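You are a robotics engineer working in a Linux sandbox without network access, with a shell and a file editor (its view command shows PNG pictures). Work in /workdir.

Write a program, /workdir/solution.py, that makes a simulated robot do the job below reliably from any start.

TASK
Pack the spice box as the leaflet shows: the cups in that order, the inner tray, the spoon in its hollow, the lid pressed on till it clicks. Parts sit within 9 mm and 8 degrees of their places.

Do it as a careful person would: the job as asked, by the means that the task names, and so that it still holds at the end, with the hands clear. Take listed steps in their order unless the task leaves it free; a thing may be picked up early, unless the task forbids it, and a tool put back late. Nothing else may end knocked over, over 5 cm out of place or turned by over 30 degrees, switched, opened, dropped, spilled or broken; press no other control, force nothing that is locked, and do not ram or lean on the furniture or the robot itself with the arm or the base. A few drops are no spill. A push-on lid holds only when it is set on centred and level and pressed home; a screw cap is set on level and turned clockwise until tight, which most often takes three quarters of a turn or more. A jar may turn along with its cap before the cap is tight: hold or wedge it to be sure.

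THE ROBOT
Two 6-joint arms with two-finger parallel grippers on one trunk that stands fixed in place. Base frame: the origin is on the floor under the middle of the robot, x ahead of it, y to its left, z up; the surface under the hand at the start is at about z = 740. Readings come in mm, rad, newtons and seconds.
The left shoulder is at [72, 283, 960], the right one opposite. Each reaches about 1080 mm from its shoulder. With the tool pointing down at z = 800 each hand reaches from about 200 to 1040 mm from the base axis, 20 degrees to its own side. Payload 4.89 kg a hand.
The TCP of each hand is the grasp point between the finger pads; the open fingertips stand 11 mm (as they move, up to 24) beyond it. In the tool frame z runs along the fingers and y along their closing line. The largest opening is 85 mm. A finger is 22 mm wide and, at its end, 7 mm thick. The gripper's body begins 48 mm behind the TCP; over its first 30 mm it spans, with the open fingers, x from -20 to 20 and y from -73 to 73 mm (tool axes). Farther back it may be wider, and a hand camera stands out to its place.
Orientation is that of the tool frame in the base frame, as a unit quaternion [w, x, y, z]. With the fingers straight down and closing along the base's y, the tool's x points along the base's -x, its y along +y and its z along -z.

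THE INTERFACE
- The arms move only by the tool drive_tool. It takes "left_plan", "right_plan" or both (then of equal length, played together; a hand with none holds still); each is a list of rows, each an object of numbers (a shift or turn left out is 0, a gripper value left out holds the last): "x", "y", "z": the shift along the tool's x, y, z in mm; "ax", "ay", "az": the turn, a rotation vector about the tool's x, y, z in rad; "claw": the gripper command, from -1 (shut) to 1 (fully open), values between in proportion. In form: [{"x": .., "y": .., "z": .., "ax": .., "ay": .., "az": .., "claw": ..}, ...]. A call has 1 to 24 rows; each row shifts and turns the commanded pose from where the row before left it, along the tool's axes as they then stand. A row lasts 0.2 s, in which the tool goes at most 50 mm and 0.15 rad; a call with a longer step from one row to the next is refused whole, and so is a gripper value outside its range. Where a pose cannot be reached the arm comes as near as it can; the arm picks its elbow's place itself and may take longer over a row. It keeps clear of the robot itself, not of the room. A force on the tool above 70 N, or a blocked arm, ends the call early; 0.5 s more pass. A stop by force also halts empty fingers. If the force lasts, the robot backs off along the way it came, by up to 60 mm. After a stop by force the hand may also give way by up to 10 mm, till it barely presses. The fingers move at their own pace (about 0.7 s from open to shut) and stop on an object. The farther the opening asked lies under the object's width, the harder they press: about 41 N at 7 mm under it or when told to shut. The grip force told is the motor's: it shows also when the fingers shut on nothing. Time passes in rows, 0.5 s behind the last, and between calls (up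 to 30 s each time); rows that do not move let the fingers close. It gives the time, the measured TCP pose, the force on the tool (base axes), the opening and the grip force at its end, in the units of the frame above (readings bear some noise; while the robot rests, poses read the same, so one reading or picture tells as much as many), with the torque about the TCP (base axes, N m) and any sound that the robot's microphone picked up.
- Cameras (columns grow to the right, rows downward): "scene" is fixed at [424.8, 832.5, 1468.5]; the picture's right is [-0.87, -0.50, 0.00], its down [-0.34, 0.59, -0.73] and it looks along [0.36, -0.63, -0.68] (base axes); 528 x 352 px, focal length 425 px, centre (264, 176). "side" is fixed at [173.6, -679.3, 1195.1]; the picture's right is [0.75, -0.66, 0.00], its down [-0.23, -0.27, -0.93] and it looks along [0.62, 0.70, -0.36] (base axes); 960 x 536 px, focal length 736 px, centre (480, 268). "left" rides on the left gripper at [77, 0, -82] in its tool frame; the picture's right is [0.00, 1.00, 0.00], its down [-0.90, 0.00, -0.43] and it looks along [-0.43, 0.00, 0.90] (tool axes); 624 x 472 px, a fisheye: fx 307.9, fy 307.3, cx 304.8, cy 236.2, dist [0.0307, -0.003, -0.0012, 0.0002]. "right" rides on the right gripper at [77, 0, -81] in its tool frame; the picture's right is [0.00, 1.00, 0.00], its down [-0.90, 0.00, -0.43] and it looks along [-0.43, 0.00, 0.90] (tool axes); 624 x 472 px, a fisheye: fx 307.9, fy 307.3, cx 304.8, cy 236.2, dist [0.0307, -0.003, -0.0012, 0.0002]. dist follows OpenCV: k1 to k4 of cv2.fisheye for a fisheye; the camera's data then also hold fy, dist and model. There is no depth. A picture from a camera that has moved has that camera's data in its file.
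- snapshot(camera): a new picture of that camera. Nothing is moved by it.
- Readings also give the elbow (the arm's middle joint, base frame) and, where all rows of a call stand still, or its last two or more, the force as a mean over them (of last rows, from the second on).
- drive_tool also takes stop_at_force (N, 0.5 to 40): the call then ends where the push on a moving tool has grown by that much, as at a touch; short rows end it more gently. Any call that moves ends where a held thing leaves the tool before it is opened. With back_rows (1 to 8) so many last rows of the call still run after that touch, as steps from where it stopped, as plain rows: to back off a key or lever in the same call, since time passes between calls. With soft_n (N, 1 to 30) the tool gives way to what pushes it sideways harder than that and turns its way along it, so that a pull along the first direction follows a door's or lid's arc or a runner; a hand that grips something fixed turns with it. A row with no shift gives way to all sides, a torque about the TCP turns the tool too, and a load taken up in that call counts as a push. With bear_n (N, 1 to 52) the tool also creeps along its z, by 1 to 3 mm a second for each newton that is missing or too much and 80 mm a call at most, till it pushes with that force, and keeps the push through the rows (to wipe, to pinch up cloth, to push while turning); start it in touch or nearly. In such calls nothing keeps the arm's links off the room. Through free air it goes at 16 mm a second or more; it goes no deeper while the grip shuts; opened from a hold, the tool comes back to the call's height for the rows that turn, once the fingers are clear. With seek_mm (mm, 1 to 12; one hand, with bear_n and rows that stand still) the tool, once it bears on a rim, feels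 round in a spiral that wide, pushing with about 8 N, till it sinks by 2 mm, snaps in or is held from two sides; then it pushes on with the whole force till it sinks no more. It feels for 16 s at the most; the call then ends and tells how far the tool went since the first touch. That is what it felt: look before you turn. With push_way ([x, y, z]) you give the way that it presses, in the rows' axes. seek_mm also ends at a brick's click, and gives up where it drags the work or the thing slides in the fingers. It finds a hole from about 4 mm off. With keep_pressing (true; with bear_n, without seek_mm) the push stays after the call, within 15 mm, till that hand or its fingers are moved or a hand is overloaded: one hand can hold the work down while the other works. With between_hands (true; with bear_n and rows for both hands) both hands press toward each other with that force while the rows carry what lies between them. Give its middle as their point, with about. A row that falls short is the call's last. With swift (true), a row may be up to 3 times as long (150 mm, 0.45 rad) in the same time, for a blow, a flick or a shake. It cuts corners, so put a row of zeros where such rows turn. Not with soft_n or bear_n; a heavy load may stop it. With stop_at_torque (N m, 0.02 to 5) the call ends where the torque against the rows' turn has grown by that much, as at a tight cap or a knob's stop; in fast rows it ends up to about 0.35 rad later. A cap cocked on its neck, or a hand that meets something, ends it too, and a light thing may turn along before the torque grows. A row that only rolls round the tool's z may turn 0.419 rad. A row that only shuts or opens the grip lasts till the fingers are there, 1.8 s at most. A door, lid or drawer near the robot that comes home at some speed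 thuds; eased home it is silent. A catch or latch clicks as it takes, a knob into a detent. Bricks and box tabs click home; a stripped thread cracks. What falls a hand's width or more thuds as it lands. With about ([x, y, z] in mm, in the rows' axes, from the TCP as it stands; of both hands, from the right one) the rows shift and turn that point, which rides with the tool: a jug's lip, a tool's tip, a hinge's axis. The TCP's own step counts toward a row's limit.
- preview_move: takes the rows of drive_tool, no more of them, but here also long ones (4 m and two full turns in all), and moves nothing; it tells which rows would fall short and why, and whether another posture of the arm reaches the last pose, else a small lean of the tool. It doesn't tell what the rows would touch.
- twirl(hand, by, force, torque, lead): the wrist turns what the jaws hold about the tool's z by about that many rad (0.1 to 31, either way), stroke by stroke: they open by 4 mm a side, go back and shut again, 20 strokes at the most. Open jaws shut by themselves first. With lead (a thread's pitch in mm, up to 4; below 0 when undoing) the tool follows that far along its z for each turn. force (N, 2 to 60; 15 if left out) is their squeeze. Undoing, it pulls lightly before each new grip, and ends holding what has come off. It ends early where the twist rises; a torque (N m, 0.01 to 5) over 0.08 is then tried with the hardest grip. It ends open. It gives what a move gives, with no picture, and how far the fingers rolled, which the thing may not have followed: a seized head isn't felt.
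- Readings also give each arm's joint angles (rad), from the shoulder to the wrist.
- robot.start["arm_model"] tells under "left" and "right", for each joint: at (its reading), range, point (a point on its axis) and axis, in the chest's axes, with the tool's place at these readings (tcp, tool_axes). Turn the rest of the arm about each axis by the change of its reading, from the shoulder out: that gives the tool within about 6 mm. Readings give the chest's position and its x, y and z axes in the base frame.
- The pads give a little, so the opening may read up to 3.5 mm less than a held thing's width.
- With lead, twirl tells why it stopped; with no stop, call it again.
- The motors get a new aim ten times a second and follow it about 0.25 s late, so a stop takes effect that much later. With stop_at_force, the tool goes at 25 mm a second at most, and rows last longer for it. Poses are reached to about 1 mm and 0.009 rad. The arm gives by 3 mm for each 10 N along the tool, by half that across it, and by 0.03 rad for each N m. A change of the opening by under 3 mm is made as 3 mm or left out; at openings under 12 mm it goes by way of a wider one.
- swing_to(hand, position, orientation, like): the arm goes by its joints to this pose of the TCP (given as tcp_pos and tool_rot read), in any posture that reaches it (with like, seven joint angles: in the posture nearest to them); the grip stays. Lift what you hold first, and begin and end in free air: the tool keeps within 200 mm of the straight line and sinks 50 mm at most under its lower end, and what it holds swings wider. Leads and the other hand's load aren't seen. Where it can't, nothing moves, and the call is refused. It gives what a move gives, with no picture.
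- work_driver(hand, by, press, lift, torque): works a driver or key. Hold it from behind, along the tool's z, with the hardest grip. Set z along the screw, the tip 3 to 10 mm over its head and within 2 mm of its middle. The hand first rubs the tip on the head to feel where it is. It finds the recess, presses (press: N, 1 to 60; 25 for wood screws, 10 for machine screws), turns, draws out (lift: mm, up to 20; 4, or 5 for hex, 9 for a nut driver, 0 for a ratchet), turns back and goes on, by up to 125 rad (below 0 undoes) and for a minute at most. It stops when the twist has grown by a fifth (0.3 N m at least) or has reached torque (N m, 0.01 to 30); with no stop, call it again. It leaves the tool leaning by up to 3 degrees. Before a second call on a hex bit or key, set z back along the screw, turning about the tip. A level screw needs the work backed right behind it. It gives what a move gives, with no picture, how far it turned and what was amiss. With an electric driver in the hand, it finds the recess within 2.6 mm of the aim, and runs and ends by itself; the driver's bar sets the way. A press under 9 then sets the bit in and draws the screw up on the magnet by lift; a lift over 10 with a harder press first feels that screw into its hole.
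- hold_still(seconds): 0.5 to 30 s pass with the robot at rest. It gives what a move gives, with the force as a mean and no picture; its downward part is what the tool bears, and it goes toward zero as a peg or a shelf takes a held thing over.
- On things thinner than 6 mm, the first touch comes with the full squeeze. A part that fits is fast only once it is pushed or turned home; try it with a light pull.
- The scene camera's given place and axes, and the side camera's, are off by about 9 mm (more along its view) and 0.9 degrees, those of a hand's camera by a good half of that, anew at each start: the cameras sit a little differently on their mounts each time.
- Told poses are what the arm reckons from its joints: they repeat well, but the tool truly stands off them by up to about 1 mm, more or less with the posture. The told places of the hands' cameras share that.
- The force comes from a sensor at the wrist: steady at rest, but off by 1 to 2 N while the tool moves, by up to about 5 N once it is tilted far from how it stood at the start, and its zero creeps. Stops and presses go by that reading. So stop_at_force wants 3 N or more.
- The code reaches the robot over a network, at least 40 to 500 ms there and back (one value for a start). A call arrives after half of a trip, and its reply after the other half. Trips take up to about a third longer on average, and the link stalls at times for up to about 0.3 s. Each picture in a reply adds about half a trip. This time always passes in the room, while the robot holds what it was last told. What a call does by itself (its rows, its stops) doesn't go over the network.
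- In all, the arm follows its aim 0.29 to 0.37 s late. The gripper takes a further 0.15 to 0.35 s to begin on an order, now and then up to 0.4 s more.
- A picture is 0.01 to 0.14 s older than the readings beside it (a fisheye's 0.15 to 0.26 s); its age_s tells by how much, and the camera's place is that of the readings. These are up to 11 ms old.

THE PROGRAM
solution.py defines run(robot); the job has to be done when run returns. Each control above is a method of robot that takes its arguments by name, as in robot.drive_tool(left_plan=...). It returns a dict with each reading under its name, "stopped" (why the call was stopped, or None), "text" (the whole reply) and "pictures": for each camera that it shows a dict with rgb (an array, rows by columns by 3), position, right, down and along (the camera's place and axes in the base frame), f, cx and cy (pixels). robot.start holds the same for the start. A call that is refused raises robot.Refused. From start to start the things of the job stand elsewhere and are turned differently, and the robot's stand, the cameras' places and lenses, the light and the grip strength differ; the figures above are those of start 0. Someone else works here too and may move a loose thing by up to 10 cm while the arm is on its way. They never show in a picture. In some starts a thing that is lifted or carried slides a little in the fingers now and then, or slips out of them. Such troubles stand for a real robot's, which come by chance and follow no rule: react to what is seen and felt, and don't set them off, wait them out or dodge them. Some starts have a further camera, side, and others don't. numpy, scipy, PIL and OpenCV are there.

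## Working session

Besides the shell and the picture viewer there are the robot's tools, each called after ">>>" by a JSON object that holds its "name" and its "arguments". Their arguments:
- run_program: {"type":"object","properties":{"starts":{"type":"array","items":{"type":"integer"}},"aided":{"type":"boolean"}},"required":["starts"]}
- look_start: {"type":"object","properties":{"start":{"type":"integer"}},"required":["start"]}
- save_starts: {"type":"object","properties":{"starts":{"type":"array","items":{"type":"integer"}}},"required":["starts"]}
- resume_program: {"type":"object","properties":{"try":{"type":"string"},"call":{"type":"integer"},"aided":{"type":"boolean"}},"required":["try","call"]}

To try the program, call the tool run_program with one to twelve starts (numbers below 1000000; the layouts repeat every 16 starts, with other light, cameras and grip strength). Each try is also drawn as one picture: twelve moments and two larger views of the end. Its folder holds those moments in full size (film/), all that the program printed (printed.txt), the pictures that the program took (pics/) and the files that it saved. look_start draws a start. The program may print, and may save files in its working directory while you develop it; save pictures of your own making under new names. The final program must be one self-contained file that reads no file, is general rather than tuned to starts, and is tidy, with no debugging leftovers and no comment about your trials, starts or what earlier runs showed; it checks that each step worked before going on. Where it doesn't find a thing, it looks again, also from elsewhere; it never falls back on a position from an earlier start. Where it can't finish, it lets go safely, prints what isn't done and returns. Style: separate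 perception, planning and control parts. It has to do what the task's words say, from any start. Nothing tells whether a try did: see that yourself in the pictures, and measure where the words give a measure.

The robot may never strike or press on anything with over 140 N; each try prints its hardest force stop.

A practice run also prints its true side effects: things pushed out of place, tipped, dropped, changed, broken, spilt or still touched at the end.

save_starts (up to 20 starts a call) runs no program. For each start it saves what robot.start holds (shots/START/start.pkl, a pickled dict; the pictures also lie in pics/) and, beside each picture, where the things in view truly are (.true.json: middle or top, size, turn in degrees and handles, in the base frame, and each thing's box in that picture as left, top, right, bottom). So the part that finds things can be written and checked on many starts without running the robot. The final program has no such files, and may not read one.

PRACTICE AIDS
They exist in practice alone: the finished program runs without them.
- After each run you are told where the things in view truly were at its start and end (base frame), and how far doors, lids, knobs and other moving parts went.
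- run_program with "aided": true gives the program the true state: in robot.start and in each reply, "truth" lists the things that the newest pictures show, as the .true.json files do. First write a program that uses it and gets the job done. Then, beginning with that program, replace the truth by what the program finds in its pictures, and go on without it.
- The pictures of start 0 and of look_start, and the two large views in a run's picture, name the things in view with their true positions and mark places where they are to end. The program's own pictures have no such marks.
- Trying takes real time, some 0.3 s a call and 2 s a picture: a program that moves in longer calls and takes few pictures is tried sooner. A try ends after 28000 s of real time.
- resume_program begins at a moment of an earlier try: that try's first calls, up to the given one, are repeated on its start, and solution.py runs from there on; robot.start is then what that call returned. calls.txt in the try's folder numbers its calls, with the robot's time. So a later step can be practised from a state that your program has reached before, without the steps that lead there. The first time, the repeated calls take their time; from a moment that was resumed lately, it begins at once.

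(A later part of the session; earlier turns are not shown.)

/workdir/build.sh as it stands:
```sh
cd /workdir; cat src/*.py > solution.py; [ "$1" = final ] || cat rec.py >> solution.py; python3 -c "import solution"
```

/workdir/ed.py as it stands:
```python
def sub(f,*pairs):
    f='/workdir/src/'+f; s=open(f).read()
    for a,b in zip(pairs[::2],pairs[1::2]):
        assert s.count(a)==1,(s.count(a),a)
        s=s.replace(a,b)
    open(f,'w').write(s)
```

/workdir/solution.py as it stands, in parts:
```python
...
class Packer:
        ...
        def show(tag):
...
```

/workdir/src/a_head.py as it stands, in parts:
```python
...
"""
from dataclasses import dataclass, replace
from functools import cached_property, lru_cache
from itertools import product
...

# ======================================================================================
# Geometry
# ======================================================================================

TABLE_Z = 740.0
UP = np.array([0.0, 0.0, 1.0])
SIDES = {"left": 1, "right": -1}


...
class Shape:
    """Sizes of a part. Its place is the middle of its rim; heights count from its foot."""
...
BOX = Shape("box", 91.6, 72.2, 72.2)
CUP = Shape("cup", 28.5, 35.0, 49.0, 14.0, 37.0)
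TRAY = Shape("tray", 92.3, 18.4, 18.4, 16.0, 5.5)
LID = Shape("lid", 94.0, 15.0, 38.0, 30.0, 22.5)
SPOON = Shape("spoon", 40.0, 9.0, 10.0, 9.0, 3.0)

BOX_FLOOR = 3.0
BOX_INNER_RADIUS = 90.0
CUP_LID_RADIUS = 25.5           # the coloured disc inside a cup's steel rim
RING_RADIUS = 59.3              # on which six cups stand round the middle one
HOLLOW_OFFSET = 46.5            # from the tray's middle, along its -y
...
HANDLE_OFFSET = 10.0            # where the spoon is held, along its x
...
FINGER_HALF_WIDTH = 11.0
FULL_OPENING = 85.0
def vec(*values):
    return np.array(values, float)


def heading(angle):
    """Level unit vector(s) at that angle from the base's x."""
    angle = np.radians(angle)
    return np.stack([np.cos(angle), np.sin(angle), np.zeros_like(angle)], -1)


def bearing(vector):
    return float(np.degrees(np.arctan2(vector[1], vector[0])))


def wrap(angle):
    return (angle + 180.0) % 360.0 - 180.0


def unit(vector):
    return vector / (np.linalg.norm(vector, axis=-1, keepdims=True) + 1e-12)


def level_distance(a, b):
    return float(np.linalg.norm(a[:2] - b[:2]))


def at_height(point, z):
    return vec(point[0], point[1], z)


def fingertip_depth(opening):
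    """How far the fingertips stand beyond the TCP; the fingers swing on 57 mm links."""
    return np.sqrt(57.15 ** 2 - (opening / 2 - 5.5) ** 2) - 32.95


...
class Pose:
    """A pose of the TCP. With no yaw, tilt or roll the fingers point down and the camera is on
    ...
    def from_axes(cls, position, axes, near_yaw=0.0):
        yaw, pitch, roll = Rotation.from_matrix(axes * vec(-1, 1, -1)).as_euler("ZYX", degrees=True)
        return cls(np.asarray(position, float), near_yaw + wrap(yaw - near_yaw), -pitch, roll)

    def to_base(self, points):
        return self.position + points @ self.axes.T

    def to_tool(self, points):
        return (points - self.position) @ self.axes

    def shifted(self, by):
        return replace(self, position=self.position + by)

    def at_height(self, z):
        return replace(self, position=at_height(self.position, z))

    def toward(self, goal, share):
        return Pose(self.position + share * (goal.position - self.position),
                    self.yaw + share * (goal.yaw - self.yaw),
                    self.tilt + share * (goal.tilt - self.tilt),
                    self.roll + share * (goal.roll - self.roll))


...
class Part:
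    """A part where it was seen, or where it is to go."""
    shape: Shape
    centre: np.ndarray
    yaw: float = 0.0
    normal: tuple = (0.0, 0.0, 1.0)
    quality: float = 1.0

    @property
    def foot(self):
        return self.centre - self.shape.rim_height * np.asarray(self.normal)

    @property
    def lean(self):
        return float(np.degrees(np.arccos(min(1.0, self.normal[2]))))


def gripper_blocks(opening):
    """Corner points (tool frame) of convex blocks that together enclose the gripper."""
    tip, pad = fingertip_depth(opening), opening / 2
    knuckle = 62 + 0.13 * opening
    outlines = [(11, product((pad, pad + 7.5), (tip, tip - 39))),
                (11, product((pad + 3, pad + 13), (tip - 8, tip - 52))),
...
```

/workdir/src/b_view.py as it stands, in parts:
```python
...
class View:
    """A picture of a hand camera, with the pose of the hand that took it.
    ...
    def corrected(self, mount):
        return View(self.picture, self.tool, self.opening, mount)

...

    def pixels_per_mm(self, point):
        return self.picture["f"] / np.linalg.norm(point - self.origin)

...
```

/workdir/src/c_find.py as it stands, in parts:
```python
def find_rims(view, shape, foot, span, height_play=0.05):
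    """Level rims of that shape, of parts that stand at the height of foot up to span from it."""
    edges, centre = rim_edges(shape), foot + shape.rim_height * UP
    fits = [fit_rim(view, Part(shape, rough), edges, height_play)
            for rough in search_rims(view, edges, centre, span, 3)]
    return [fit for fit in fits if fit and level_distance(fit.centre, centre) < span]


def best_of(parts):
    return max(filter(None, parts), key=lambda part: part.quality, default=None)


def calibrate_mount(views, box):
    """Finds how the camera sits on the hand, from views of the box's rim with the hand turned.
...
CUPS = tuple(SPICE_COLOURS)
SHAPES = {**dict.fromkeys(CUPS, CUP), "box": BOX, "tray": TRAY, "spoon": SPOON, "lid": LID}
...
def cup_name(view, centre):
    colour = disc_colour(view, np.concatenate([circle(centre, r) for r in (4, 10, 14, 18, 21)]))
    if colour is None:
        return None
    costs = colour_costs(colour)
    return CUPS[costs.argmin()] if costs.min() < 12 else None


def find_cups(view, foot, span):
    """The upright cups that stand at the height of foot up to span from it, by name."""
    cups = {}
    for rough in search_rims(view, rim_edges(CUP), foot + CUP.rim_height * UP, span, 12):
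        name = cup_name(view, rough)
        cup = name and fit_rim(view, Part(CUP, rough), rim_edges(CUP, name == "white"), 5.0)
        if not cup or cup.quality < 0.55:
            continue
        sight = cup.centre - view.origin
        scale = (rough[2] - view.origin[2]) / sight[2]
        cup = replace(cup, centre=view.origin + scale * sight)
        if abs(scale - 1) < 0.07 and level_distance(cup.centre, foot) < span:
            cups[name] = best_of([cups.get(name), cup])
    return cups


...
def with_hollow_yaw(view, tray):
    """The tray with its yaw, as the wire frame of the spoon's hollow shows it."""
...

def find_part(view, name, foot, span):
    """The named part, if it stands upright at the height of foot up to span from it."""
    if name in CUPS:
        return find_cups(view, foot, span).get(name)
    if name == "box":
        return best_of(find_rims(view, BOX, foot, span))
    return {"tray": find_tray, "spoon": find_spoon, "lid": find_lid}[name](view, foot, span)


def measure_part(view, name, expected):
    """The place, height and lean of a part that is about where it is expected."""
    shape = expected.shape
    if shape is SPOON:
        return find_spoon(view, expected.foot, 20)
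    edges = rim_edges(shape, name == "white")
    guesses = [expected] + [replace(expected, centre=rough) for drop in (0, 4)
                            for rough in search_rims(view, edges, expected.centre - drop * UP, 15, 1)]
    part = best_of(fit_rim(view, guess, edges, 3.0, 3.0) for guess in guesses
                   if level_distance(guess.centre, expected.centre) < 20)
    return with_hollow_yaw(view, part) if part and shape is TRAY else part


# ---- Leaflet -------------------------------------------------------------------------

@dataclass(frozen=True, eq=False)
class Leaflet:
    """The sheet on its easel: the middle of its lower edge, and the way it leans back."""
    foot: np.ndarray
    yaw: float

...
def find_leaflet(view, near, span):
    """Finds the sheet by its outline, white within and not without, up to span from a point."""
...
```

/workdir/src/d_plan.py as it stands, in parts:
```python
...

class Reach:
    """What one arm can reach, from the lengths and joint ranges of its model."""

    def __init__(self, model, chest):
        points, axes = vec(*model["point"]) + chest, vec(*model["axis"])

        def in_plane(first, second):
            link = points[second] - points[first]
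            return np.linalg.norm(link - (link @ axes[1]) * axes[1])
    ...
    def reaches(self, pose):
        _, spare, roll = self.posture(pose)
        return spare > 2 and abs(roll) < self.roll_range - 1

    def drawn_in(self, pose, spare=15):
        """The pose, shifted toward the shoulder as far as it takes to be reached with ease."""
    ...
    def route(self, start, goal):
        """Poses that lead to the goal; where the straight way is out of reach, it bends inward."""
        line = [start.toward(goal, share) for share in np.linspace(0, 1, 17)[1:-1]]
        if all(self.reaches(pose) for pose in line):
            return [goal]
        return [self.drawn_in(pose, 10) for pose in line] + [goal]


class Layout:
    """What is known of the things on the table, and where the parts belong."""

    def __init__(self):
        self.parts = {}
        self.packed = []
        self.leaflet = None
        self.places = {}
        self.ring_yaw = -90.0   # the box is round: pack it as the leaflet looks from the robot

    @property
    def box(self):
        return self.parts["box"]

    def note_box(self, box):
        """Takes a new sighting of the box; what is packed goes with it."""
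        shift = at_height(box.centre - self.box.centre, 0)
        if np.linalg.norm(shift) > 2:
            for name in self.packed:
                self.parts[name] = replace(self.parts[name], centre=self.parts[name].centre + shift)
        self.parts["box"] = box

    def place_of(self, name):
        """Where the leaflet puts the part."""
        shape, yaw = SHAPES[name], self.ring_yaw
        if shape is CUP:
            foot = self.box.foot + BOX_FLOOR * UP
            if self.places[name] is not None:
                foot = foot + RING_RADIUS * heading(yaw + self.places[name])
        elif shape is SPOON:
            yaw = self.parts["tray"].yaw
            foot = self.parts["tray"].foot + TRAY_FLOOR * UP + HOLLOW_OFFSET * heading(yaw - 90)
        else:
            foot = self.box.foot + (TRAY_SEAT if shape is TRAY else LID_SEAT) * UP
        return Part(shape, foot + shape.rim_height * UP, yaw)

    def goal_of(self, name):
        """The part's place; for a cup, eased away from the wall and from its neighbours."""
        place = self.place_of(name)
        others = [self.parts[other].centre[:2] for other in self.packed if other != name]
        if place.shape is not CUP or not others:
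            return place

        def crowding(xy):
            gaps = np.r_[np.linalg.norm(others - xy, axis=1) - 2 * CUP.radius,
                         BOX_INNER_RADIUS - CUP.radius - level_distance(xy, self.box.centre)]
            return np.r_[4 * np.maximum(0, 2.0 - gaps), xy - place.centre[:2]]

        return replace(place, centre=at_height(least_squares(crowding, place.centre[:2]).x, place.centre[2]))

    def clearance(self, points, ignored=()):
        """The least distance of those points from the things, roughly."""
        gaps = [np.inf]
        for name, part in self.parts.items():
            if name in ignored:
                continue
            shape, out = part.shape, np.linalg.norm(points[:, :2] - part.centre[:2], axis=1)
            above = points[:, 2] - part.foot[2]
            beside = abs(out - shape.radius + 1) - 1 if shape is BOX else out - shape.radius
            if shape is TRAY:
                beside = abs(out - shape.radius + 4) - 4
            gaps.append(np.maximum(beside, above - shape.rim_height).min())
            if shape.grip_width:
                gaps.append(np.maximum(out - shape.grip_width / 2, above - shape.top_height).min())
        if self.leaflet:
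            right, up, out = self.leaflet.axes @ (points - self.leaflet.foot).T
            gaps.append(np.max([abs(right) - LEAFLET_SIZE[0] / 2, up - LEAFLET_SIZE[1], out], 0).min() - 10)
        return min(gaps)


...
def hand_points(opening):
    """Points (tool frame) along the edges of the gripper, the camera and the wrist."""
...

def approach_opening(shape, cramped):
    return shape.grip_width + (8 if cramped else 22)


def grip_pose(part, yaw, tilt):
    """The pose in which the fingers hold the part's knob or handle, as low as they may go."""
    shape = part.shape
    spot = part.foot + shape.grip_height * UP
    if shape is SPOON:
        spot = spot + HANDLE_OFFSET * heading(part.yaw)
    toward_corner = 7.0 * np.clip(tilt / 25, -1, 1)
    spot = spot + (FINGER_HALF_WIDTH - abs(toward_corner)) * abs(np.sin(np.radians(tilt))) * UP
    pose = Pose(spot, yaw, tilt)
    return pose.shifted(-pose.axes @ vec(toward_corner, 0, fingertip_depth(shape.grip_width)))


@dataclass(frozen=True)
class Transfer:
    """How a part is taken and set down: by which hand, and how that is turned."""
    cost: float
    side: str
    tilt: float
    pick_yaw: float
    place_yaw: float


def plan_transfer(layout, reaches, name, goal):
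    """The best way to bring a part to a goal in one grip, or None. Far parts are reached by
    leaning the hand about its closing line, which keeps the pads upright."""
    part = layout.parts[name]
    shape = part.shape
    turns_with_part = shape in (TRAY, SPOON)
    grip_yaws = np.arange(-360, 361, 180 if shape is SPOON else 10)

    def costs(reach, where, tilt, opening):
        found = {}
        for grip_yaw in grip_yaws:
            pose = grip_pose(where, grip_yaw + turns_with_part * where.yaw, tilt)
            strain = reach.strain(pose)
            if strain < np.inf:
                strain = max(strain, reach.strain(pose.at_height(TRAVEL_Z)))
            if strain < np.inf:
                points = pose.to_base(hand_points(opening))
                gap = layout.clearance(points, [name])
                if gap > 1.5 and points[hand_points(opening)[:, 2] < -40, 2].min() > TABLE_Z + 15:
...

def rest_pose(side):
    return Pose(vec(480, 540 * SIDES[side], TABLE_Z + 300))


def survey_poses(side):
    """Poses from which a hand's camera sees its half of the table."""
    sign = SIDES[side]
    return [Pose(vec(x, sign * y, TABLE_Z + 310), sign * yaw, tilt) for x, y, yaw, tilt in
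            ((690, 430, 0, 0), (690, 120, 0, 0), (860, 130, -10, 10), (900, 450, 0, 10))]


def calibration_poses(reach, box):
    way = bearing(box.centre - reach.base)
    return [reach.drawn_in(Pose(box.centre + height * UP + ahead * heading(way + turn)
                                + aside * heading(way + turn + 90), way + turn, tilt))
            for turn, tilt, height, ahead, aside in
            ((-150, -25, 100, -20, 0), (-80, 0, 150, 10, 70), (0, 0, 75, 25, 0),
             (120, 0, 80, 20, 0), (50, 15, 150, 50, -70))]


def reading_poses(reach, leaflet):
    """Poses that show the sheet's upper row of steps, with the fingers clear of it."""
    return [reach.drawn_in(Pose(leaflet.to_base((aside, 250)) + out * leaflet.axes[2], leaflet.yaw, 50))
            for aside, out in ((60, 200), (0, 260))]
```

View /workdir/v/a.png

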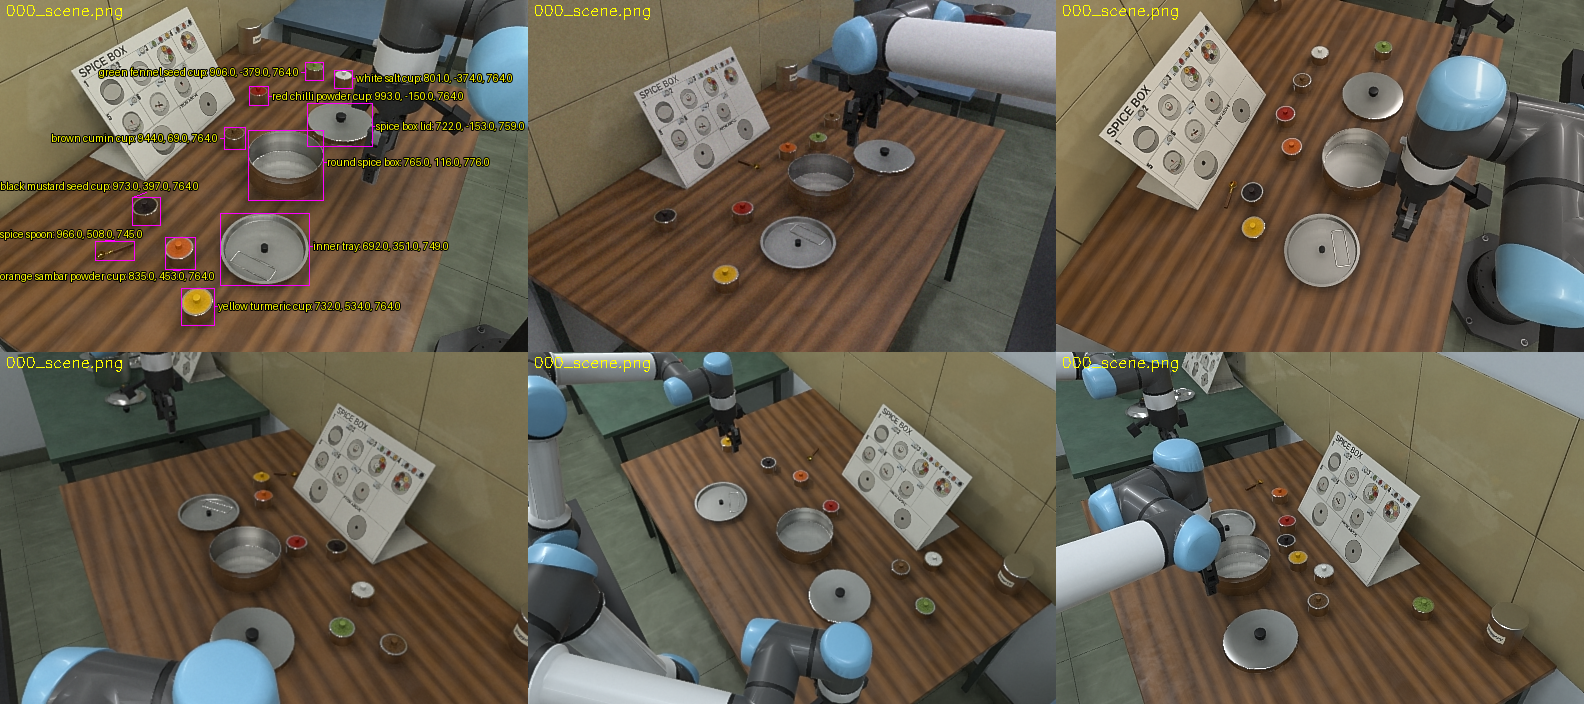

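```bash
cd /workdir && cp -r src src_v1 && python3 - <<'EOF'
from ed import sub
sub('a_head.py',
'''from dataclasses import dataclass, replace
''','''from collections import Counter
from dataclasses import dataclass, replace
''',
'LID = Shape("lid", 94.0, 15.0, 38.0, 30.0, 22.5)','LID = Shape("lid", 94.0, 15.0, 38.0, 30.0, 20.0)',
'SPOON = Shape("spoon", 40.0, 9.0, 10.0, 9.0, 3.0)','SPOON = Shape("spoon", 40.0, 9.0, 10.0, 10.0, 4.0)',
'''BOX_FLOOR = 3.0
''','''BOX_FLOOR = 3.3
TRAY_FLOOR = 2.5
TRAY_SEAT = 56.0                # how high the packed tray's foot is over the box's
LID_SEAT = 61.0
''',
'''def fingertip_depth(opening):''','''def turn_between(first, second):
    """The shortest turn that takes one direction to another."""
    axis = np.cross(first, second)
    return Rotation.from_rotvec(unit(axis) * np.arctan2(np.linalg.norm(axis), np.dot(first, second)))


def fingertip_depth(opening):''',
'''    def toward(self, goal, share):''','''    def turned(self, turn, about):
        return Pose.from_axes(about + turn.apply(self.position - about),
                              turn.as_matrix() @ self.axes, self.yaw)

    def toward(self, goal, share):''',
'''    quality: float = 1.0

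''','''    quality: float = 1.0

    @classmethod
    def standing(cls, shape, foot, yaw=0.0):
        return cls(shape, foot + shape.rim_height * UP, yaw)

''',
'''        return float(np.degrees(np.arccos(min(1.0, self.normal[2]))))
''','''        return float(np.degrees(np.arccos(min(1.0, self.normal[2]))))

    def is_at(self, other, distance, angle):
        return (level_distance(self.centre, other.centre) < distance
                and abs(self.centre[2] - other.centre[2]) < distance
                and np.dot(self.normal, other.normal) > np.cos(np.radians(angle))
                and abs(wrap(self.yaw - other.yaw)) < angle)
''')
sub('b_view.py',
'''    def pixels_per_mm(self, point):''','''    def at_height(self, point, z):
        """The point on the same line of sight at that height."""
        sight = point - self.origin
        return self.origin + sight * (z - self.origin[2]) / sight[2]

    def pixels_per_mm(self, point):''')
sub('c_find.py',
'''        sight = cup.centre - view.origin
        scale = (rough[2] - view.origin[2]) / sight[2]
        cup = replace(cup, centre=view.origin + scale * sight)
        if abs(scale - 1) < 0.07 and level_distance(cup.centre, foot) < span:
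''','''        right_size = abs(cup.centre[2] - rough[2]) < 0.07 * (view.origin[2] - rough[2])
        cup = replace(cup, centre=view.at_height(cup.centre, rough[2]))
        if right_size and level_distance(cup.centre, foot) < span:
''',
'''def find_part(view, name, foot, span):
    """The named part, if it stands upright at the height of foot up to span from it."""
    if name in CUPS:
        return find_cups(view, foot, span).get(name)
    if name == "box":
        return best_of(find_rims(view, BOX, foot, span))
    return {"tray": find_tray, "spoon": find_spoon, "lid": find_lid}[name](view, foot, span)
''','''def find_box(view, foot, span):
    box = best_of(find_rims(view, BOX, foot, span, 3.0))
    if not box or abs(box.foot[2] - foot[2]) > 12:
        return None
    return replace(box, centre=view.at_height(box.centre, foot[2] + BOX.rim_height))


def find_parts(view, names, foot, span):
    """Those of the named parts that stand upright at the height of foot up to span from it."""
    finders = {"box": find_box, "tray": find_tray, "spoon": find_spoon, "lid": find_lid}
    found = find_cups(view, foot, span) if set(names) & set(CUPS) else {}
    found.update({name: finders[name](view, foot, span) for name in names if name in finders})
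    return {name: found[name] for name in names if found.get(name)}


def find_on_table(view, names):
    ahead = view.at_height(view.origin + view.axes[:, 2], TABLE_Z)
    return find_parts(view, names, (ahead + at_height(view.origin, TABLE_Z)) / 2, 330)
''',
'''    return with_hollow_yaw(view, part) if part and shape is TRAY else part
''','''    return with_hollow_yaw(view, part) if part and shape is TRAY else part


def measure_resting(view, name, expected):
    """Like measure_part, but keeps the expected height and lean if the picture allows them."""
    part = measure_part(view, name, expected)
    if part and abs(part.centre[2] - expected.centre[2]) < 3 and part.lean < 5 and expected.lean < 1:
        return replace(part, centre=view.at_height(part.centre, expected.centre[2]), normal=tuple(UP))
    return part
''')
s=open('src/d_plan.py').read()
reach=s[s.index('class Reach'):s.index('class Layout')]
clear=s[s.index('    def clearance'):s.index('def approach_opening')]
tail=s[s.index('def rest_pose'):]
open('src/d_plan.py','w').write('''# ======================================================================================
# Planning
# ======================================================================================

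TRAVEL_Z = TABLE_Z + 155        # of the TCP: whatever it holds passes over the box


'''+reach+'''class Layout:
    """What is known of the things on the table, and where the parts belong."""

    def __init__(self):
        self.parts = {}
        self.leaflet = None
        self.drawn = {}         # the leaflet's cups in their order, with their drawn places
        self.ring_yaw = -90.0   # the box is round: pack it as the leaflet looks from the robot
        self.lid_is_fast = False

    @property
    def box(self):
        return self.parts["box"]

    @property
    def unpacked(self):
        """The parts that are not in their places yet, in the order of packing."""
        names = [name for name in (*(self.drawn or CUPS), "tray", "spoon") if not self.is_in_place(name)]
        return names if self.lid_is_fast and self.is_in_place("lid") else names + ["lid"]

    def is_at_box(self, name):
        """Whether the part is in the box or lies on it."""
        part = self.parts.get(name)
        overhang = part and (0 if part.shape is SPOON else part.shape.radius - 5)
        return bool(part) and level_distance(part.centre, self.box.centre) < BOX.radius + overhang

    def is_in_place(self, name):
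        if not self.drawn or name not in self.parts or (name == "spoon" and not self.is_in_place("tray")):
            return False
        return self.parts[name].is_at(self.place_of(name), 5.5, 6.0)

    def note_box(self, box):
        """Takes a new sighting of the box; if it was moved, what is in it went along."""
        shift = at_height(box.centre - self.box.centre, 0)
        if np.linalg.norm(shift) > 2:
            for name in filter(self.is_at_box, set(self.parts) - {"box"}):
                self.parts[name] = replace(self.parts[name], centre=self.parts[name].centre + shift)
        self.parts["box"] = box

    def note_cups(self, cups):
        """Takes sightings of the cups in the box, and from them how the box has been turned."""
        self.parts.update(cups)
        turns = [wrap(bearing(cup.centre - self.box.centre) - self.drawn[name] - self.ring_yaw)
                 for name, cup in cups.items() if self.drawn[name] is not None]
        if turns and np.ptp(turns) < 8 and abs(np.mean(turns)) > 2:
            self.ring_yaw = wrap(self.ring_yaw + np.mean(turns))

    def place_of(self, name):
        """Where the leaflet puts the part."""
        if name == "lid":
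            return Part.standing(LID, self.box.foot + LID_SEAT * UP)
        if name == "tray":
            return Part.standing(TRAY, self.box.foot + TRAY_SEAT * UP, self.ring_yaw)
        if name == "spoon":
            tray = self.parts["tray"]
            hollow = tray.foot + TRAY_FLOOR * UP + HOLLOW_OFFSET * heading(tray.yaw - 90)
            return Part.standing(SPOON, hollow, tray.yaw)
        angle = self.drawn[name]
        outward = 0 if angle is None else RING_RADIUS * heading(self.ring_yaw + angle)
        return Part.standing(CUP, self.box.foot + BOX_FLOOR * UP + outward)

    def goal_of(self, name):
        """The part's place; for a cup, eased away from the wall and from its neighbours."""
        place = self.place_of(name)
        others = [self.parts[cup].centre[:2] for cup in CUPS if cup != name and self.is_at_box(cup)]
        if place.shape is not CUP or not others:
            return place

        def crowding(xy):
            gaps = np.r_[np.linalg.norm(others - xy, axis=1) - 2 * CUP.radius,
                         BOX_INNER_RADIUS - CUP.radius - level_distance(xy, self.box.centre)]
            return np.r_[4 * np.maximum(0, 2.0 - gaps), xy - place.centre[:2]]

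        eased = least_squares(crowding, place.centre[:2]).x
        return replace(place, centre=at_height(eased, place.centre[2]))

    def cover_askew(self):
        """The tray or the lid, if it lies on the box out of its place."""
        return next((name for name in ("lid", "tray")
                     if self.is_at_box(name) and not self.is_in_place(name)), None)

    def cup_in_way_of(self, name):
        """A stray cup in the box that takes up that cup's place."""
        strays = [cup for cup in self.unpacked if cup in CUPS and cup != name and self.is_at_box(cup)]
        return next((cup for cup in strays if name in CUPS and level_distance(
            self.parts[cup].centre, self.place_of(name).centre) < 2 * CUP.radius), None)

    def perches(self, name):
        """Level places over the table where the part may have landed: a foot and a span each."""
        heights = {CUP: [BOX_FLOOR], TRAY: [TRAY_SEAT, BOX.rim_height], SPOON: [],
                   LID: [LID_SEAT, TRAY_SEAT + TRAY.rim_height]}[SHAPES[name]]
        feet = [self.box.foot + height * UP for height in heights]
        feet += [self.parts[other].foot + height * UP
                 for other, height in (("tray", TRAY_FLOOR), ("lid", LID.rim_height))
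                 if other != name and other in self.parts]
        return [(foot, 85) for foot in feet]

    def spare_places(self, name, near):
        """Free places for the part on the near half of the table, the nearest first."""
        feet = sorted(vec(*product(range(610, 830, 30), range(-480, 481, 30), [TABLE_Z])),
                      key=lambda foot: level_distance(foot, near.centre))
        others = [part for other, part in self.parts.items() if other != name]
        return [Part.standing(near.shape, foot, near.yaw) for foot in feet if all(
            level_distance(foot, part.centre) > near.shape.radius + part.shape.radius + 45
            for part in others)]

'''+clear+'''def grip_pose(part, yaw, tilt):
    """The pose in which the fingers hold the part's knob or handle, as low as they may go."""
    shape = part.shape
    spot = part.foot + shape.grip_height * UP
    if shape is SPOON:
        spot = spot + HANDLE_OFFSET * heading(part.yaw)
    toward_corner = 7.0 * np.clip(tilt / 25, -1, 1)
    spot = spot + (FINGER_HALF_WIDTH - abs(toward_corner)) * abs(np.sin(np.radians(tilt))) * UP
    pose = Pose(spot, yaw, tilt)
    pose = pose.shifted(-pose.axes @ vec(toward_corner, 0, fingertip_depth(shape.grip_width)))
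    return pose.turned(turn_between(UP, part.normal), part.foot) if part.lean > 1 else pose


def as_gripped(part, tool):
    """The part once the closing fingers have centred it, and lined up the spoon's handle."""
    centre, yaw, closing = part.centre, part.yaw, tool.axes[:, 1]
    if part.shape is SPOON:
        yaw += wrap(2 * (tool.yaw - yaw)) / 2
        centre = centre + HANDLE_OFFSET * (heading(part.yaw) - heading(yaw))
    return replace(part, centre=centre - tool.to_tool(centre)[1] * closing, yaw=yaw)


def carried(part, start, end):
    """The held part, after the hand went from one pose to the other."""
    turn = (end.yaw - start.yaw) * (part.shape in (TRAY, SPOON))
    return replace(part, centre=end.to_base(start.to_tool(part.centre)), yaw=part.yaw + turn,
                   normal=tuple(end.axes @ start.axes.T @ part.normal))


def pose_to_set(tool, held, goal):
    """The hand's pose that brings the held part, as it lies in the fingers, level to the goal."""
    levelling = turn_between(held.normal if held.lean > 100 / held.shape.radius else UP, UP)
    turn = Rotation.from_euler("z", wrap(goal.yaw - held.yaw), degrees=True) * levelling
    return tool.turned(turn, held.centre).shifted(goal.centre - held.centre)


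@dataclass(frozen=True)
class Grasp:
    """How a hand is turned, and how far it is open, to take a part or to leave it."""
    yaw: float
    tilt: float
    opening: float
    cost: float = 0.0

    def pose(self, part):
        return grip_pose(part, self.yaw, self.tilt)


@dataclass(frozen=True)
class Transfer:
    side: str
    pick: Grasp
    place: Grasp
    cost: float


def release_opening(shape):
    return shape.grip_width + 7


def rated(grasp, layout, reach, name, part):
    """The grasp with the cost of its strain and of its nearness to things; None if it won't do."""
    pose = grasp.pose(part)
    strain = reach.strain(pose)
    if strain < np.inf:
        strain = max(strain, reach.strain(pose.at_height(TRAVEL_Z)))
    if strain == np.inf:
        return None
    hand = hand_points(grasp.opening)
    points = pose.to_base(hand)
    gap = layout.clearance(points, [name])
    if gap < 1.5 or np.min(points[:, 2] - 15 * (hand[:, 2] < -40)) < TABLE_Z:
        return None
    return replace(grasp, cost=grasp.cost + strain + 2 * max(0, 7 - gap) + 0.1 * max(0, 25 - gap))


def grasp_choices(layout, part, tilt, skews):
    """Grasps all round the part. The spoon is held across its handle, or that many degrees askew."""
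    shape = part.shape
    cramped = shape is not LID and level_distance(part.centre, layout.box.centre) < BOX.radius
    opening = release_opening(shape) if cramped else shape.grip_width + 22
    if shape is SPOON:
        return [Grasp(wrap(part.yaw) + turn + skew, tilt, opening + abs(skew) / 3, 0.3 * abs(skew))
                for turn in range(-360, 361, 180) for skew in ((0,) if cramped else skews)]
    return [Grasp(wrap(part.yaw) + turn, tilt, opening) for turn in range(-400, 401, 10)]


def pairing_cost(layout, part, goal, pick, place):
    """Infinite unless the two grasps give the part its yaw. Low if the hand turns little and
    the camera is over the box's middle, the tray's hollow or the spoon's bowl."""
    cost = pick.cost + place.cost + 0.015 * abs(place.yaw - pick.yaw)
    if part.shape not in (TRAY, SPOON):
        return cost - 0.03 * heading(place.yaw) @ np.clip(goal.centre - layout.box.centre, -60, 60)
    if abs(wrap(place.yaw - pick.yaw - goal.yaw + part.yaw)) > (1 if part.shape is TRAY else 60):
        return np.inf
    return cost + 0.04 * abs(wrap(place.yaw - goal.yaw - (90 if part.shape is TRAY else 0)))


def plan_transfer(layout, reaches, name, goal):
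    """The best way to bring a part to a goal in one grip, or None. Far parts are reached by
    leaning the hand about its closing line, which keeps the pads upright."""
    part, best = layout.parts[name], None
    for tilt, (side, reach) in product(sorted(range(-50, 26, 5), key=abs), reaches.items()):
        tilt_cost = 0.6 * abs(tilt) + 0.02 * max(0, tilt) ** 2
        if best and tilt_cost > best.cost + 3:
            continue
        picks = [rated(grasp, layout, reach, name, part)
                 for grasp in grasp_choices(layout, part, tilt, range(-40, 41, 10))]
        places = [rated(grasp, layout, reach, name, goal)
                  for grasp in grasp_choices(layout, goal, tilt, [0]) if any(picks)]
        for pick, place in product(filter(None, picks), filter(None, places)):
            cost = tilt_cost + pairing_cost(layout, part, goal, pick, place)
            if cost < (best.cost if best else np.inf):
                best = Transfer(side, pick, place, cost)
    return best


'''+tail.replace('''def calibration_poses''','''def pose_over(reach, point, turn, height):
    """A pose from which the camera looks down on the point, turned from the arm's bearing."""
    yaw = bearing(point - reach.base) + turn
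    return reach.drawn_in(Pose(at_height(point, TABLE_Z + height) + 25 * heading(yaw), yaw))


def calibration_poses''').replace('''def reading_poses''','''def leaflet_search_pose(reach, box):
    return reach.drawn_in(Pose(at_height(box.centre + vec(120, 0, 0), TABLE_Z + 290), 0, 50))


def reading_poses'''))
EOF
cat > src/e_ctrl.py <<'EOF'
# ======================================================================================
# Control
# ======================================================================================

TOUCH_FORCE = 5.0
PRESS_FORCE = 55.0
GIVE = 0.3                      # of the arm along the tool, in mm for each newton
TRIES_PER_PART = 8


class Mishap(Exception):
    """A step didn't go as planned; things have to be looked at again."""


class Stuck(Exception):
    """The job can't be finished."""


def claw_for(opening):
    return float(np.clip(2 * opening / FULL_OPENING - 1, -1, 1))


def row_between(start, end):
    turn = Rotation.from_matrix(start.axes.T @ end.axes).as_rotvec()
    values = np.round([*start.to_tool(end.position), *turn], 6)
    return dict(zip(("x", "y", "z", "ax", "ay", "az"), map(float, values)))


def steps_between(start, goal, step):
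    turn = np.hypot(abs(goal.yaw - start.yaw) + abs(goal.roll - start.roll), goal.tilt - start.tilt)
    count = int(max(np.linalg.norm(goal.position - start.position) / step, turn / 7.5)) + 1
    return [start.toward(goal, (index + 1) / count) for index in range(count)]


class Arm:
    """Moves one hand and takes its pictures. aim is the pose that it is told to hold."""

    def __init__(self, robot, side):
        self.robot, self.side, self.reply = robot, side, robot.start
        self.reach = Reach(robot.start["arm_model"][side], vec(*robot.start["chest position"]))
        self.mount = np.zeros(6)
        self.aim = Pose(np.zeros(3))
        self.aim = self.pose
        self.load = None        # the held part, and the hand's pose when it was there
        self.heard = ""

    def reading(self, name):
        return self.reply[f"{self.side}_{name}"]

    @property
    def pose(self):
        axes = Rotation.from_quat(np.roll(self.reading("tool_rot"), -1)).as_matrix()
        return Pose.from_axes(self.reading("tcp_pos"), axes, self.aim.yaw)

    @property
    def opening(self):
        return self.reading("gripper_width")

    @property
    def push(self):
        """How hard the hand presses down."""
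        return self.reading("force")[2]

    @property
    def held(self):
        return self.load and carried(*self.load, self.pose)

    @held.setter
    def held(self, part):
        self.load = part and (part, self.pose)

    def distance_from(self, pose):
        here = self.pose
        return np.linalg.norm(here.position - pose.position) + 100 * np.linalg.norm(here.axes - pose.axes)

    def look(self):
        reply = self.robot.snapshot(camera=self.side)
        self.heard += str(reply.get("heard", ""))
        return View(reply["pictures"][self.side], self.pose, self.opening, self.mount)

    def drive(self, rows, **options):
        try:
            self.reply = self.robot.drive_tool(**{f"{self.side}_plan": rows}, **options)
        except self.robot.Refused as refusal:
            raise Mishap(f"a move was refused ({refusal})") from refusal
        self.heard += str(self.reply.get("heard", ""))
        if self.load and self.opening < 3:
            self.load = None
            return "the part slipped out of the fingers"
        return self.reply["stopped"]

    def move(self, goals, step=45.0, opening=None, **options):
        """Goes through the poses in straight lines. Returns why it was stopped, or None."""
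        poses = [self.aim]
        for goal in goals:
            poses += steps_between(poses[-1], goal, step)
        poses += poses[-1:] * 2
        for first in range(0, len(poses) - 1, 24):
            stretch = poses[first:first + 25]
            rows = [row_between(*pair) for pair in zip(stretch, stretch[1:])]
            if opening is not None:
                rows[0]["claw"] = claw_for(opening)
            stopped = self.drive(rows, **options)
            self.aim = min(stretch, key=self.distance_from) if stopped else stretch[-1]
            if stopped or abs(self.push) < TOUCH_FORCE:
                astray = stopped or self.distance_from(self.aim) > 4
                self.aim = self.aim.toward(self.pose, 1.0 if astray else 0.4)
            if stopped:
                return stopped
        return None

    def move_freely(self, goals, **options):
        stopped = self.move(goals, **options)
        if stopped:
            raise Mishap(stopped)

    def rise(self):
        if self.aim.position[2] < TRAVEL_Z - 8:
            clear = self.aim.shifted(8 * UP)
            self.move_freely([clear, self.reach.drawn_in(clear.at_height(TRAVEL_Z), 2)], step=25)

    def travel(self, goal, **options):
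        self.rise()
        self.move_freely(self.reach.route(self.aim, goal), **options)

    def feel_toward(self, goal, step=4.0):
        """Goes slowly till it is at the goal or touches. Returns how high over the goal it is."""
        self.move([goal], step=step, stop_at_force=TOUCH_FORCE)
        return self.pose.position[2] - goal.position[2]

    def set_opening(self, opening):
        self.drive([{"claw": claw_for(opening)}, {}, {}])

    def release(self):
        self.load = None
        self.set_opening(self.opening + 7)


class Hands:
    """The two arms. Only one of them is over the work at a time."""

    def __init__(self, robot):
        self.arms = {side: Arm(robot, side) for side in SIDES}
        self.reaches = {side: arm.reach for side, arm in self.arms.items()}
        self.active = self.arms["left"]

    def use(self, side):
        for arm in self.arms.values():
            if arm.side != side:
                self.rest(arm)
        self.active = self.arms[side]
        return self.active

    @staticmethod
    def rest(arm):
        if arm.distance_from(rest_pose(arm.side)) > 20:
            arm.travel(rest_pose(arm.side), opening=FULL_OPENING)

    def look_from(self, side, pose):
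        arm = self.use(side)
        arm.travel(pose, opening=FULL_OPENING)
        return arm.look()


EOF
cat > src/f_job.py <<'EOF'
class Scout:
    """Takes the cameras round, with empty hands, and notes in the layout what they show."""

    def __init__(self, hands, layout):
        self.hands, self.layout = hands, layout

    def table_views(self):
        for side in sorted(SIDES, key=lambda side: side != self.hands.active.side):
            for pose in survey_poses(side):
                yield side, self.hands.look_from(side, pose)

    def views_round(self, point):
        """Views of a spot from several sides, then of the whole table."""
        arm = self.hands.active
        for turn, height in ((0, 260), (100, 200), (-100, 200)):
            yield self.hands.look_from(arm.side, pose_over(arm.reach, point, turn, height))
        yield from (view for _, view in self.table_views())

    def survey(self):
        """Finds the box, calibrates both cameras on its rim and notes the parts on the table."""
        views, parts = list(self.table_views()), self.layout.parts
        box = best_of(find_on_table(view, ["box"]).get("box") for _, view in views)
        parts["box"] = box or self.search("box", self.hands.active.aim.position)
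        for side in (views[-1][0], views[0][0]):
            self.calibrate(self.hands.arms[side])
        for side, view in views:
            view = view.corrected(self.hands.arms[side].mount)
            for name, part in find_on_table(view, self.layout.unpacked).items():
                parts[name] = best_of([parts.get(name), part])

    def calibrate(self, arm):
        for _ in range(3):
            poses = calibration_poses(arm.reach, self.layout.box)
            fit = calibrate_mount([self.hands.look_from(arm.side, pose) for pose in poses], self.layout.box)
            if fit:
                arm.mount, self.layout.parts["box"] = fit
                return
            self.layout.parts["box"] = self.search("box", self.layout.box.centre)
        raise Stuck(f"the {arm.side} camera's views of the box don't agree")

    def read_leaflet(self):
        layout, hands = self.layout, self.hands
        for side in sorted(SIDES, key=lambda side: side != hands.active.side):
            view = hands.look_from(side, leaflet_search_pose(hands.reaches[side], layout.box))
            leaflet = find_leaflet(view, layout.box.centre + vec(350, 0, 0), 300)
            for pose in reading_poses(hands.reaches[side], leaflet) if leaflet else ():
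                view = hands.look_from(side, pose)
                layout.leaflet = find_leaflet(view, leaflet.foot, 30) or leaflet
                layout.drawn = read_leaflet(view, layout.leaflet)
                if layout.drawn:
                    return
        raise Stuck("the leaflet could not be read")

    def search(self, name, near):
        """Looks for a thing, first round a point: on the other parts, and on the table."""
        perches = [] if name == "box" else self.layout.perches(name)
        for view in self.views_round(near):
            for foot, span in perches:
                part = find_parts(view, [name], foot, span).get(name)
                if part:
                    return part
            part = find_on_table(view, [name]).get(name)
            if part:
                return part
        raise Stuck(f"the {label(name)} was not found")

    def view_of_box(self):
        """A close view from over the box, wherever it stands now."""
        arm, layout = self.hands.active, self.layout
        turn = np.clip(arm.aim.yaw - bearing(layout.box.centre - arm.reach.base), -140, 140)
        for turn in (turn, 0, 90):
            view = self.hands.look_from(arm.side, pose_over(arm.reach, layout.box.centre, turn, 155))
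            box = find_box(view, layout.box.foot, 25)
            layout.note_box(box or self.search("box", layout.box.centre))
            if box:
                return view
        raise Stuck("the box can't be made out from close by")

    def inspect_box(self):
        """Notes the box and the uppermost parts in it. Returns those that are missing there."""
        layout, view = self.layout, self.view_of_box()
        layer = next((names for names in (["lid"], ["tray", "spoon"]) if layout.is_in_place(names[0])), CUPS)
        names, seen = [name for name in layer if layout.is_at_box(name)], {}
        for name in names:
            part = measure_resting(view, name, layout.parts[name])
            if part and (name not in CUPS or cup_name(view, part.centre) == name):
                seen[name] = part
        if layer is CUPS:
            layout.note_cups(find_parts(view, names, layout.box.foot + BOX_FLOOR * UP, 70) | seen)
        else:
            layout.parts.update(seen)
        return [name for name in names if name not in seen]


class Packer:
    """Does the job step by step, choosing each step from what the layout then holds."""

    def __init__(self, robot):
        self.hands, self.layout = Hands(robot), Layout()
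        self.scout = Scout(self.hands, self.layout)
        self.current = None     # the part that is being handled
        self.lost = []          # parts that are not where the layout has them
        self.box_is_checked = False
        self.tries = Counter()

    def pack(self):
        self.scout.survey()
        self.scout.read_leaflet()
        for _ in range(30 * TRIES_PER_PART):
            if not self.layout.unpacked and not self.lost and self.box_is_checked:
                return
            try:
                self.step()
            except Mishap as mishap:
                print(f"Looking again: {mishap}.")
                self.box_is_checked = False
                self.lost = [self.current] if self.current else self.lost
        raise Stuck("too many steps went wrong")

    def step(self):
        layout = self.layout
        if self.hands.active.held:
            self.put_down()
        elif self.lost:
            self.find(self.lost[0])
            self.current, self.lost = None, self.lost[1:]
        elif layout.cover_askew():
            self.set_aside(layout.cover_askew())
        elif not self.box_is_checked:
            self.lost = self.scout.inspect_box()
            self.box_is_checked = True
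        else:
            self.bring(layout.unpacked[0])

    def find(self, name):
        arm, last = self.hands.active, self.layout.parts.get(name)
        near = last.centre if last and name != self.current else arm.aim.position
        self.layout.parts[name] = self.scout.search(name, near)

    def bring(self, name):
        """Puts the part in its place, or first does what that takes."""
        layout = self.layout
        if name not in layout.parts:
            self.find(name)
        stray = layout.cup_in_way_of(name)
        plan = not stray and plan_transfer(layout, self.hands.reaches, name, layout.goal_of(name))
        if not plan:
            self.set_aside(stray or name)
            return
        arm = self.take(name, plan)
        if not layout.is_in_place(name):
            view = self.carry(arm, plan.place.pose(layout.goal_of(name)))
            self.check_box_stands(view)
            self.lower(arm, layout.goal_of(name))
        if name == "lid":
            self.press_home(arm)
        self.let_go(arm, layout.goal_of(name))

    def set_aside(self, name):
        """Moves the part to a free place on the table, where it is easy to take."""
        layout = self.layout
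        for goal in layout.spare_places(name, layout.parts[name])[:40:8]:
            plan = plan_transfer(layout, self.hands.reaches, name, goal)
            if plan:
                arm = self.take(name, plan)
                self.carry(arm, plan.place.pose(goal))
                self.lower(arm, goal)
                self.let_go(arm, goal)
                return
        raise Stuck(f"the {label(name)} lies where no hand can take it")

    def put_down(self):
        """Sets the held part on the nearest free place of the table."""
        arm = self.hands.active
        for goal in self.layout.spare_places(self.current, arm.held):
            pose = pose_to_set(arm.pose, arm.held, goal)
            if arm.reach.reaches(pose):
                arm.travel(pose.at_height(TRAVEL_Z))
                arm.feel_toward(pose.shifted(-8 * UP))
                self.let_go(arm, goal)
                return
        raise Stuck("there is no room to set a part down")

    # ---- Skills ------------------------------------------------------------------------

    def take(self, name, plan):
        """Grips the part, looking at it from above and again from close by."""
        self.tries[name] += 1
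        if self.tries[name] > TRIES_PER_PART:
            raise Stuck(f"the {label(name)} would not go into its place")
        arm, part, grasp = self.hands.use(plan.side), self.layout.parts[name], plan.pick
        self.current, arm.heard, shape = name, "", part.shape
        part = self.confirm(self.hands.look_from(plan.side, grasp.pose(part).at_height(TRAVEL_Z)), part)
        over_top = (shape.top_height - shape.grip_height + 8) * vec(*part.normal)
        arm.move_freely([grasp.pose(part).shifted(over_top)], step=15, opening=grasp.opening)
        part = self.confirm(arm.look(), part)
        if arm.feel_toward(grasp.pose(part), step=5.0) > 4:
            raise Mishap(f"the fingers met something over the {label(name)}")
        arm.set_opening(0)
        if abs(arm.opening - shape.grip_width) > 3.5:
            arm.release()
            raise Mishap(f"the fingers missed the {label(name)}")
        arm.held = as_gripped(part, arm.pose)
        return arm

    def confirm(self, view, part):
        seen = measure_resting(view, self.current, part)
        if not seen or not seen.is_at(part, 15, 8):
            raise Mishap(f"the {label(self.current)} is not where it was seen")
        self.layout.parts[self.current] = seen
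        return seen

    def carry(self, arm, pose):
        """Lifts the held part and takes it over that pose. Returns the view from there."""
        arm.rise()
        self.look_at_load(arm)
        arm.travel(pose.at_height(TRAVEL_Z), step=35)
        return self.look_at_load(arm)

    def look_at_load(self, arm):
        """Measures how the part lies in the fingers, as it may have slid."""
        view = arm.look()
        arm.held = measure_part(view, self.current, arm.held) or arm.held
        return view

    def check_box_stands(self, view):
        if SHAPES[self.current] in (CUP, SPOON):
            box = find_box(view, self.layout.box.foot, 130)
            if box and not box.is_at(self.layout.box, 3, 5):
                raise Mishap("the box has been moved")

    def lower(self, arm, goal):
        """Lowers the held part till it rests at the goal's height."""
        over_edges = {CUP: 42, TRAY: 24, LID: 22, SPOON: 12}[goal.shape] * UP
        for _ in range(3):
            arm.feel_toward(pose_to_set(arm.pose, arm.held, goal).shifted(over_edges), step=5.0)
            if arm.held:
                self.look_at_load(arm)
                target = pose_to_set(arm.pose, arm.held, goal)
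                arm.move_freely([target.shifted(over_edges)], step=5.0, stop_at_force=TOUCH_FORCE)
                if abs(arm.feel_toward(target.shifted(-8 * UP), step=3.0) - 8) < 4.5 and arm.held:
                    return
            if not arm.held:
                break
        raise Mishap(f"the {label(self.current)} did not come to rest in its place")

    def press_home(self, arm):
        """Presses the lid down, harder and harder, till it clicks; then eases off."""
        def clicked():
            return "snap" in arm.heard or "click" in arm.heard

        for _ in range(20):
            if clicked() or arm.push > PRESS_FORCE or arm.move([arm.aim.shifted(-2 * UP)], step=1.1):
                break
        self.layout.lid_is_fast = clicked()
        arm.move([arm.aim.shifted(GIVE * arm.push * UP)], step=5.0)

    def let_go(self, arm, goal):
        self.layout.parts[self.current] = goal
        self.box_is_checked = False
        arm.release()
        arm.rise()
        self.current = None

    def withdraw(self):
        """Sets down what is still held, where it is if need be, and takes the hands away."""
        for arm in sorted(self.hands.arms.values(), key=lambda arm: arm is not self.hands.active):
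            for _ in range(3):
                try:
                    if arm.held:
                        arm.feel_toward(arm.aim.shifted((TABLE_Z - 5 - arm.held.foot[2]) * UP))
                        arm.release()
                    self.hands.rest(arm)
                    break
                except Mishap as mishap:
                    print(f"While taking the {arm.side} hand away: {mishap}.")


def label(name):
    return f"{name} cup" if name in CUPS else name


def run(robot):
    packer = Packer(robot)
    try:
        packer.pack()
        print("The spice box is packed and its lid has clicked.")
    except (Stuck, Mishap) as trouble:
        print(f"Not finished: {trouble}. Not done: {', '.join(map(label, packer.layout.unpacked))}.")
    packer.withdraw()
EOF
cat > rec.py <<'EOF'


_run = run
RESUME = None
def run(robot):
    import pickle, traceback, builtins, copy, base64, time
    np.set_printoptions(suppress=True, precision=2, legacy='1.25')
    log = []; states = {}
    out = open('trace.txt', 'w')
    def say(*a):
        builtins.print(*a, file=out); out.flush()
    globals()['print'] = lambda *a: say('!!', *a)
    def P(p):
        return p and '(%.1f %.1f %.1f yaw %.1f lean %.1f q %.2f)' % (*p.centre, wrap(p.yaw), p.lean, p.quality)
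    def wrapm(cls, name, before=None, after=None):
        f = getattr(cls, name)
        def g(*a, **k):
            b = before(*a, **k) if before else None
            r = f(*a, **k)
            if after: after(r, b, *a, **k)
            return r
        setattr(cls, name, g)
    def spy(v, b, self):
        log.append(dict(side=self.side, picture={k: (x if k != 'rgb' else cv2.imencode('.png', x)[1]) for k, x in v.picture.items()}, tool=(v.tool.position, v.tool.yaw, v.tool.tilt, v.tool.roll), opening=v.opening, mount=self.mount, truth=R.truth, call=R.n))
        say('  #%d view %d' % (R.n, len(log) - 1))
    wrapm(Arm, 'look', after=spy)
    def pk(p): return (p.centre.tolist(), float(p.yaw), tuple(map(float, p.normal)))
    def save(self, name):
        L = self.layout
        states[R.n] = dict(parts={n: pk(p) for n, p in L.parts.items()}, drawn=L.drawn, ring=float(L.ring_yaw), leaf=(L.leaflet.foot.tolist(), float(L.leaflet.yaw)), active=self.hands.active.side,
                           arms={s: (a.mount.tolist(), float(a.aim.yaw)) for s, a in self.hands.arms.items()})
        say('===== bring', name, 'call', R.n, P(L.parts.get(name)))
    wrapm(Packer, 'bring', save)
    wrapm(Packer, 'set_aside', lambda s, n: say('!! set_aside', n))
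    wrapm(Packer, 'put_down', lambda s: say('!! put_down'))
    wrapm(Packer, 'take', lambda s, n, p: say('plan', p.side, 'tilt', p.pick.tilt, 'yaw %.0f -> %.0f' % (p.pick.yaw, p.place.yaw), 'open %.0f cost %.1f' % (p.pick.opening, p.cost)))
    wrapm(Packer, 'confirm', after=lambda r, b, s, v, p: say('confirm', P(r)))
    def la(r, e, s, arm):
        h = arm.held
        say('inhand', arm.pose.to_tool(h.centre) - arm.pose.to_tool(e.centre), 'lean %.1f dyaw %.1f q %.2f' % (h.lean, wrap(h.yaw - e.yaw), h.quality))
    wrapm(Packer, 'look_at_load', lambda s, arm: arm.held, la)
    wrapm(Packer, 'lower', after=lambda r, b, s, arm, goal: say('lowered', s.current, arm.held.centre - goal.centre))
    wrapm(Packer, 'press_home', after=lambda r, b, s, arm: say('pressed', s.layout.lid_is_fast, arm.heard))
    wrapm(Scout, 'search', after=lambda r, b, s, n, near: say('!! found', n, P(r), 'view', len(log) - 1))
    wrapm(Scout, 'calibrate', after=lambda r, b, s, arm: say('calib', arm.side, arm.mount * vec(1, 1, 1, 57, 57, 57), P(s.layout.box)))
    wrapm(Scout, 'survey', after=lambda r, b, s: [say('survey', n, P(s.layout.parts.get(n))) for n in SHAPES])
    def ins(r, b, s):
        L = s.layout
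        say('inspect', P(L.box), 'ring %.1f' % L.ring_yaw, ' '.join('%s%s' % (n, (L.parts[n].centre - L.place_of(n).centre).round(1).tolist() + ([round(wrap(L.parts[n].yaw - L.place_of(n).yaw), 1)] if n not in CUPS else [])) for n in L.parts if n != 'box' and L.is_at_box(n)))
        if r: say('!! missing', r, 'view', len(log) - 1)
    wrapm(Scout, 'inspect_box', after=ins)
    if RESUME:
        def restore(s):
            L = s.layout; S = RESUME
            L.parts = {n: Part(SHAPES[n], vec(*c), y, nn) for n, (c, y, nn) in S['parts'].items()}
            L.drawn, L.ring_yaw, L.leaflet = S['drawn'], S['ring'], Leaflet(vec(*S['leaf'][0]), S['leaf'][1])
            s.hands.active = s.hands.arms[S['active']]
            for side, (m, yaw) in S['arms'].items():
                a = s.hands.arms[side]; a.mount = vec(*m); a.aim = replace(a.aim, yaw=yaw); a.aim = a.pose
        Scout.survey = restore; Scout.read_leaflet = lambda s: None
    class R:
        start = robot.start; Refused = robot.Refused; n = 0; truth = None
        def __getattr__(s, name):
            def f(**k):
                r = getattr(robot, name)(**k); R.n += 1; R.truth = r.get('truth')
                if name == 'drive_tool':
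                    h = 'left' if 'left_plan' in k else 'right'
                    st = (r['stopped'] or '').replace('the force on the tool changed by as much as was asked', 'touch').split(';')[0]
                    say('  #%d' % R.n, r['time'], h[0], len(k[h + '_plan']), 'feel' if 'stop_at_force' in k else '', r[h + '_tcp_pos'], 'F', r[h + '_force'], 'w', r[h + '_gripper_width'], r[h + '_gripper_force'], st)
                if r.get('heard'): say('!! heard' if r['heard'] != 'snap' else 'heard', r['heard'])
                return r
            return f
    try:
        _run(R())
    except Exception:
        say('!! CRASH', traceback.format_exc()); builtins.print(traceback.format_exc()[-300:])
    finally:
        say('cpu', time.process_time())
        pickle.dump(log, open('log.pkl', 'wb')); pickle.dump(states, open('states.pkl', 'wb'))
EOF
cat > res.py <<'EOF'
import pickle,sys
S=pickle.load(open(f'/workdir/runs/{sys.argv[1]}/states.pkl','rb'))[int(sys.argv[2])]
open('/workdir/solution.py','a').write('\nRESUME = %r\n'%S)
EOF
bash build.sh; python3 --version
```

```text
Python 3.13.15
```

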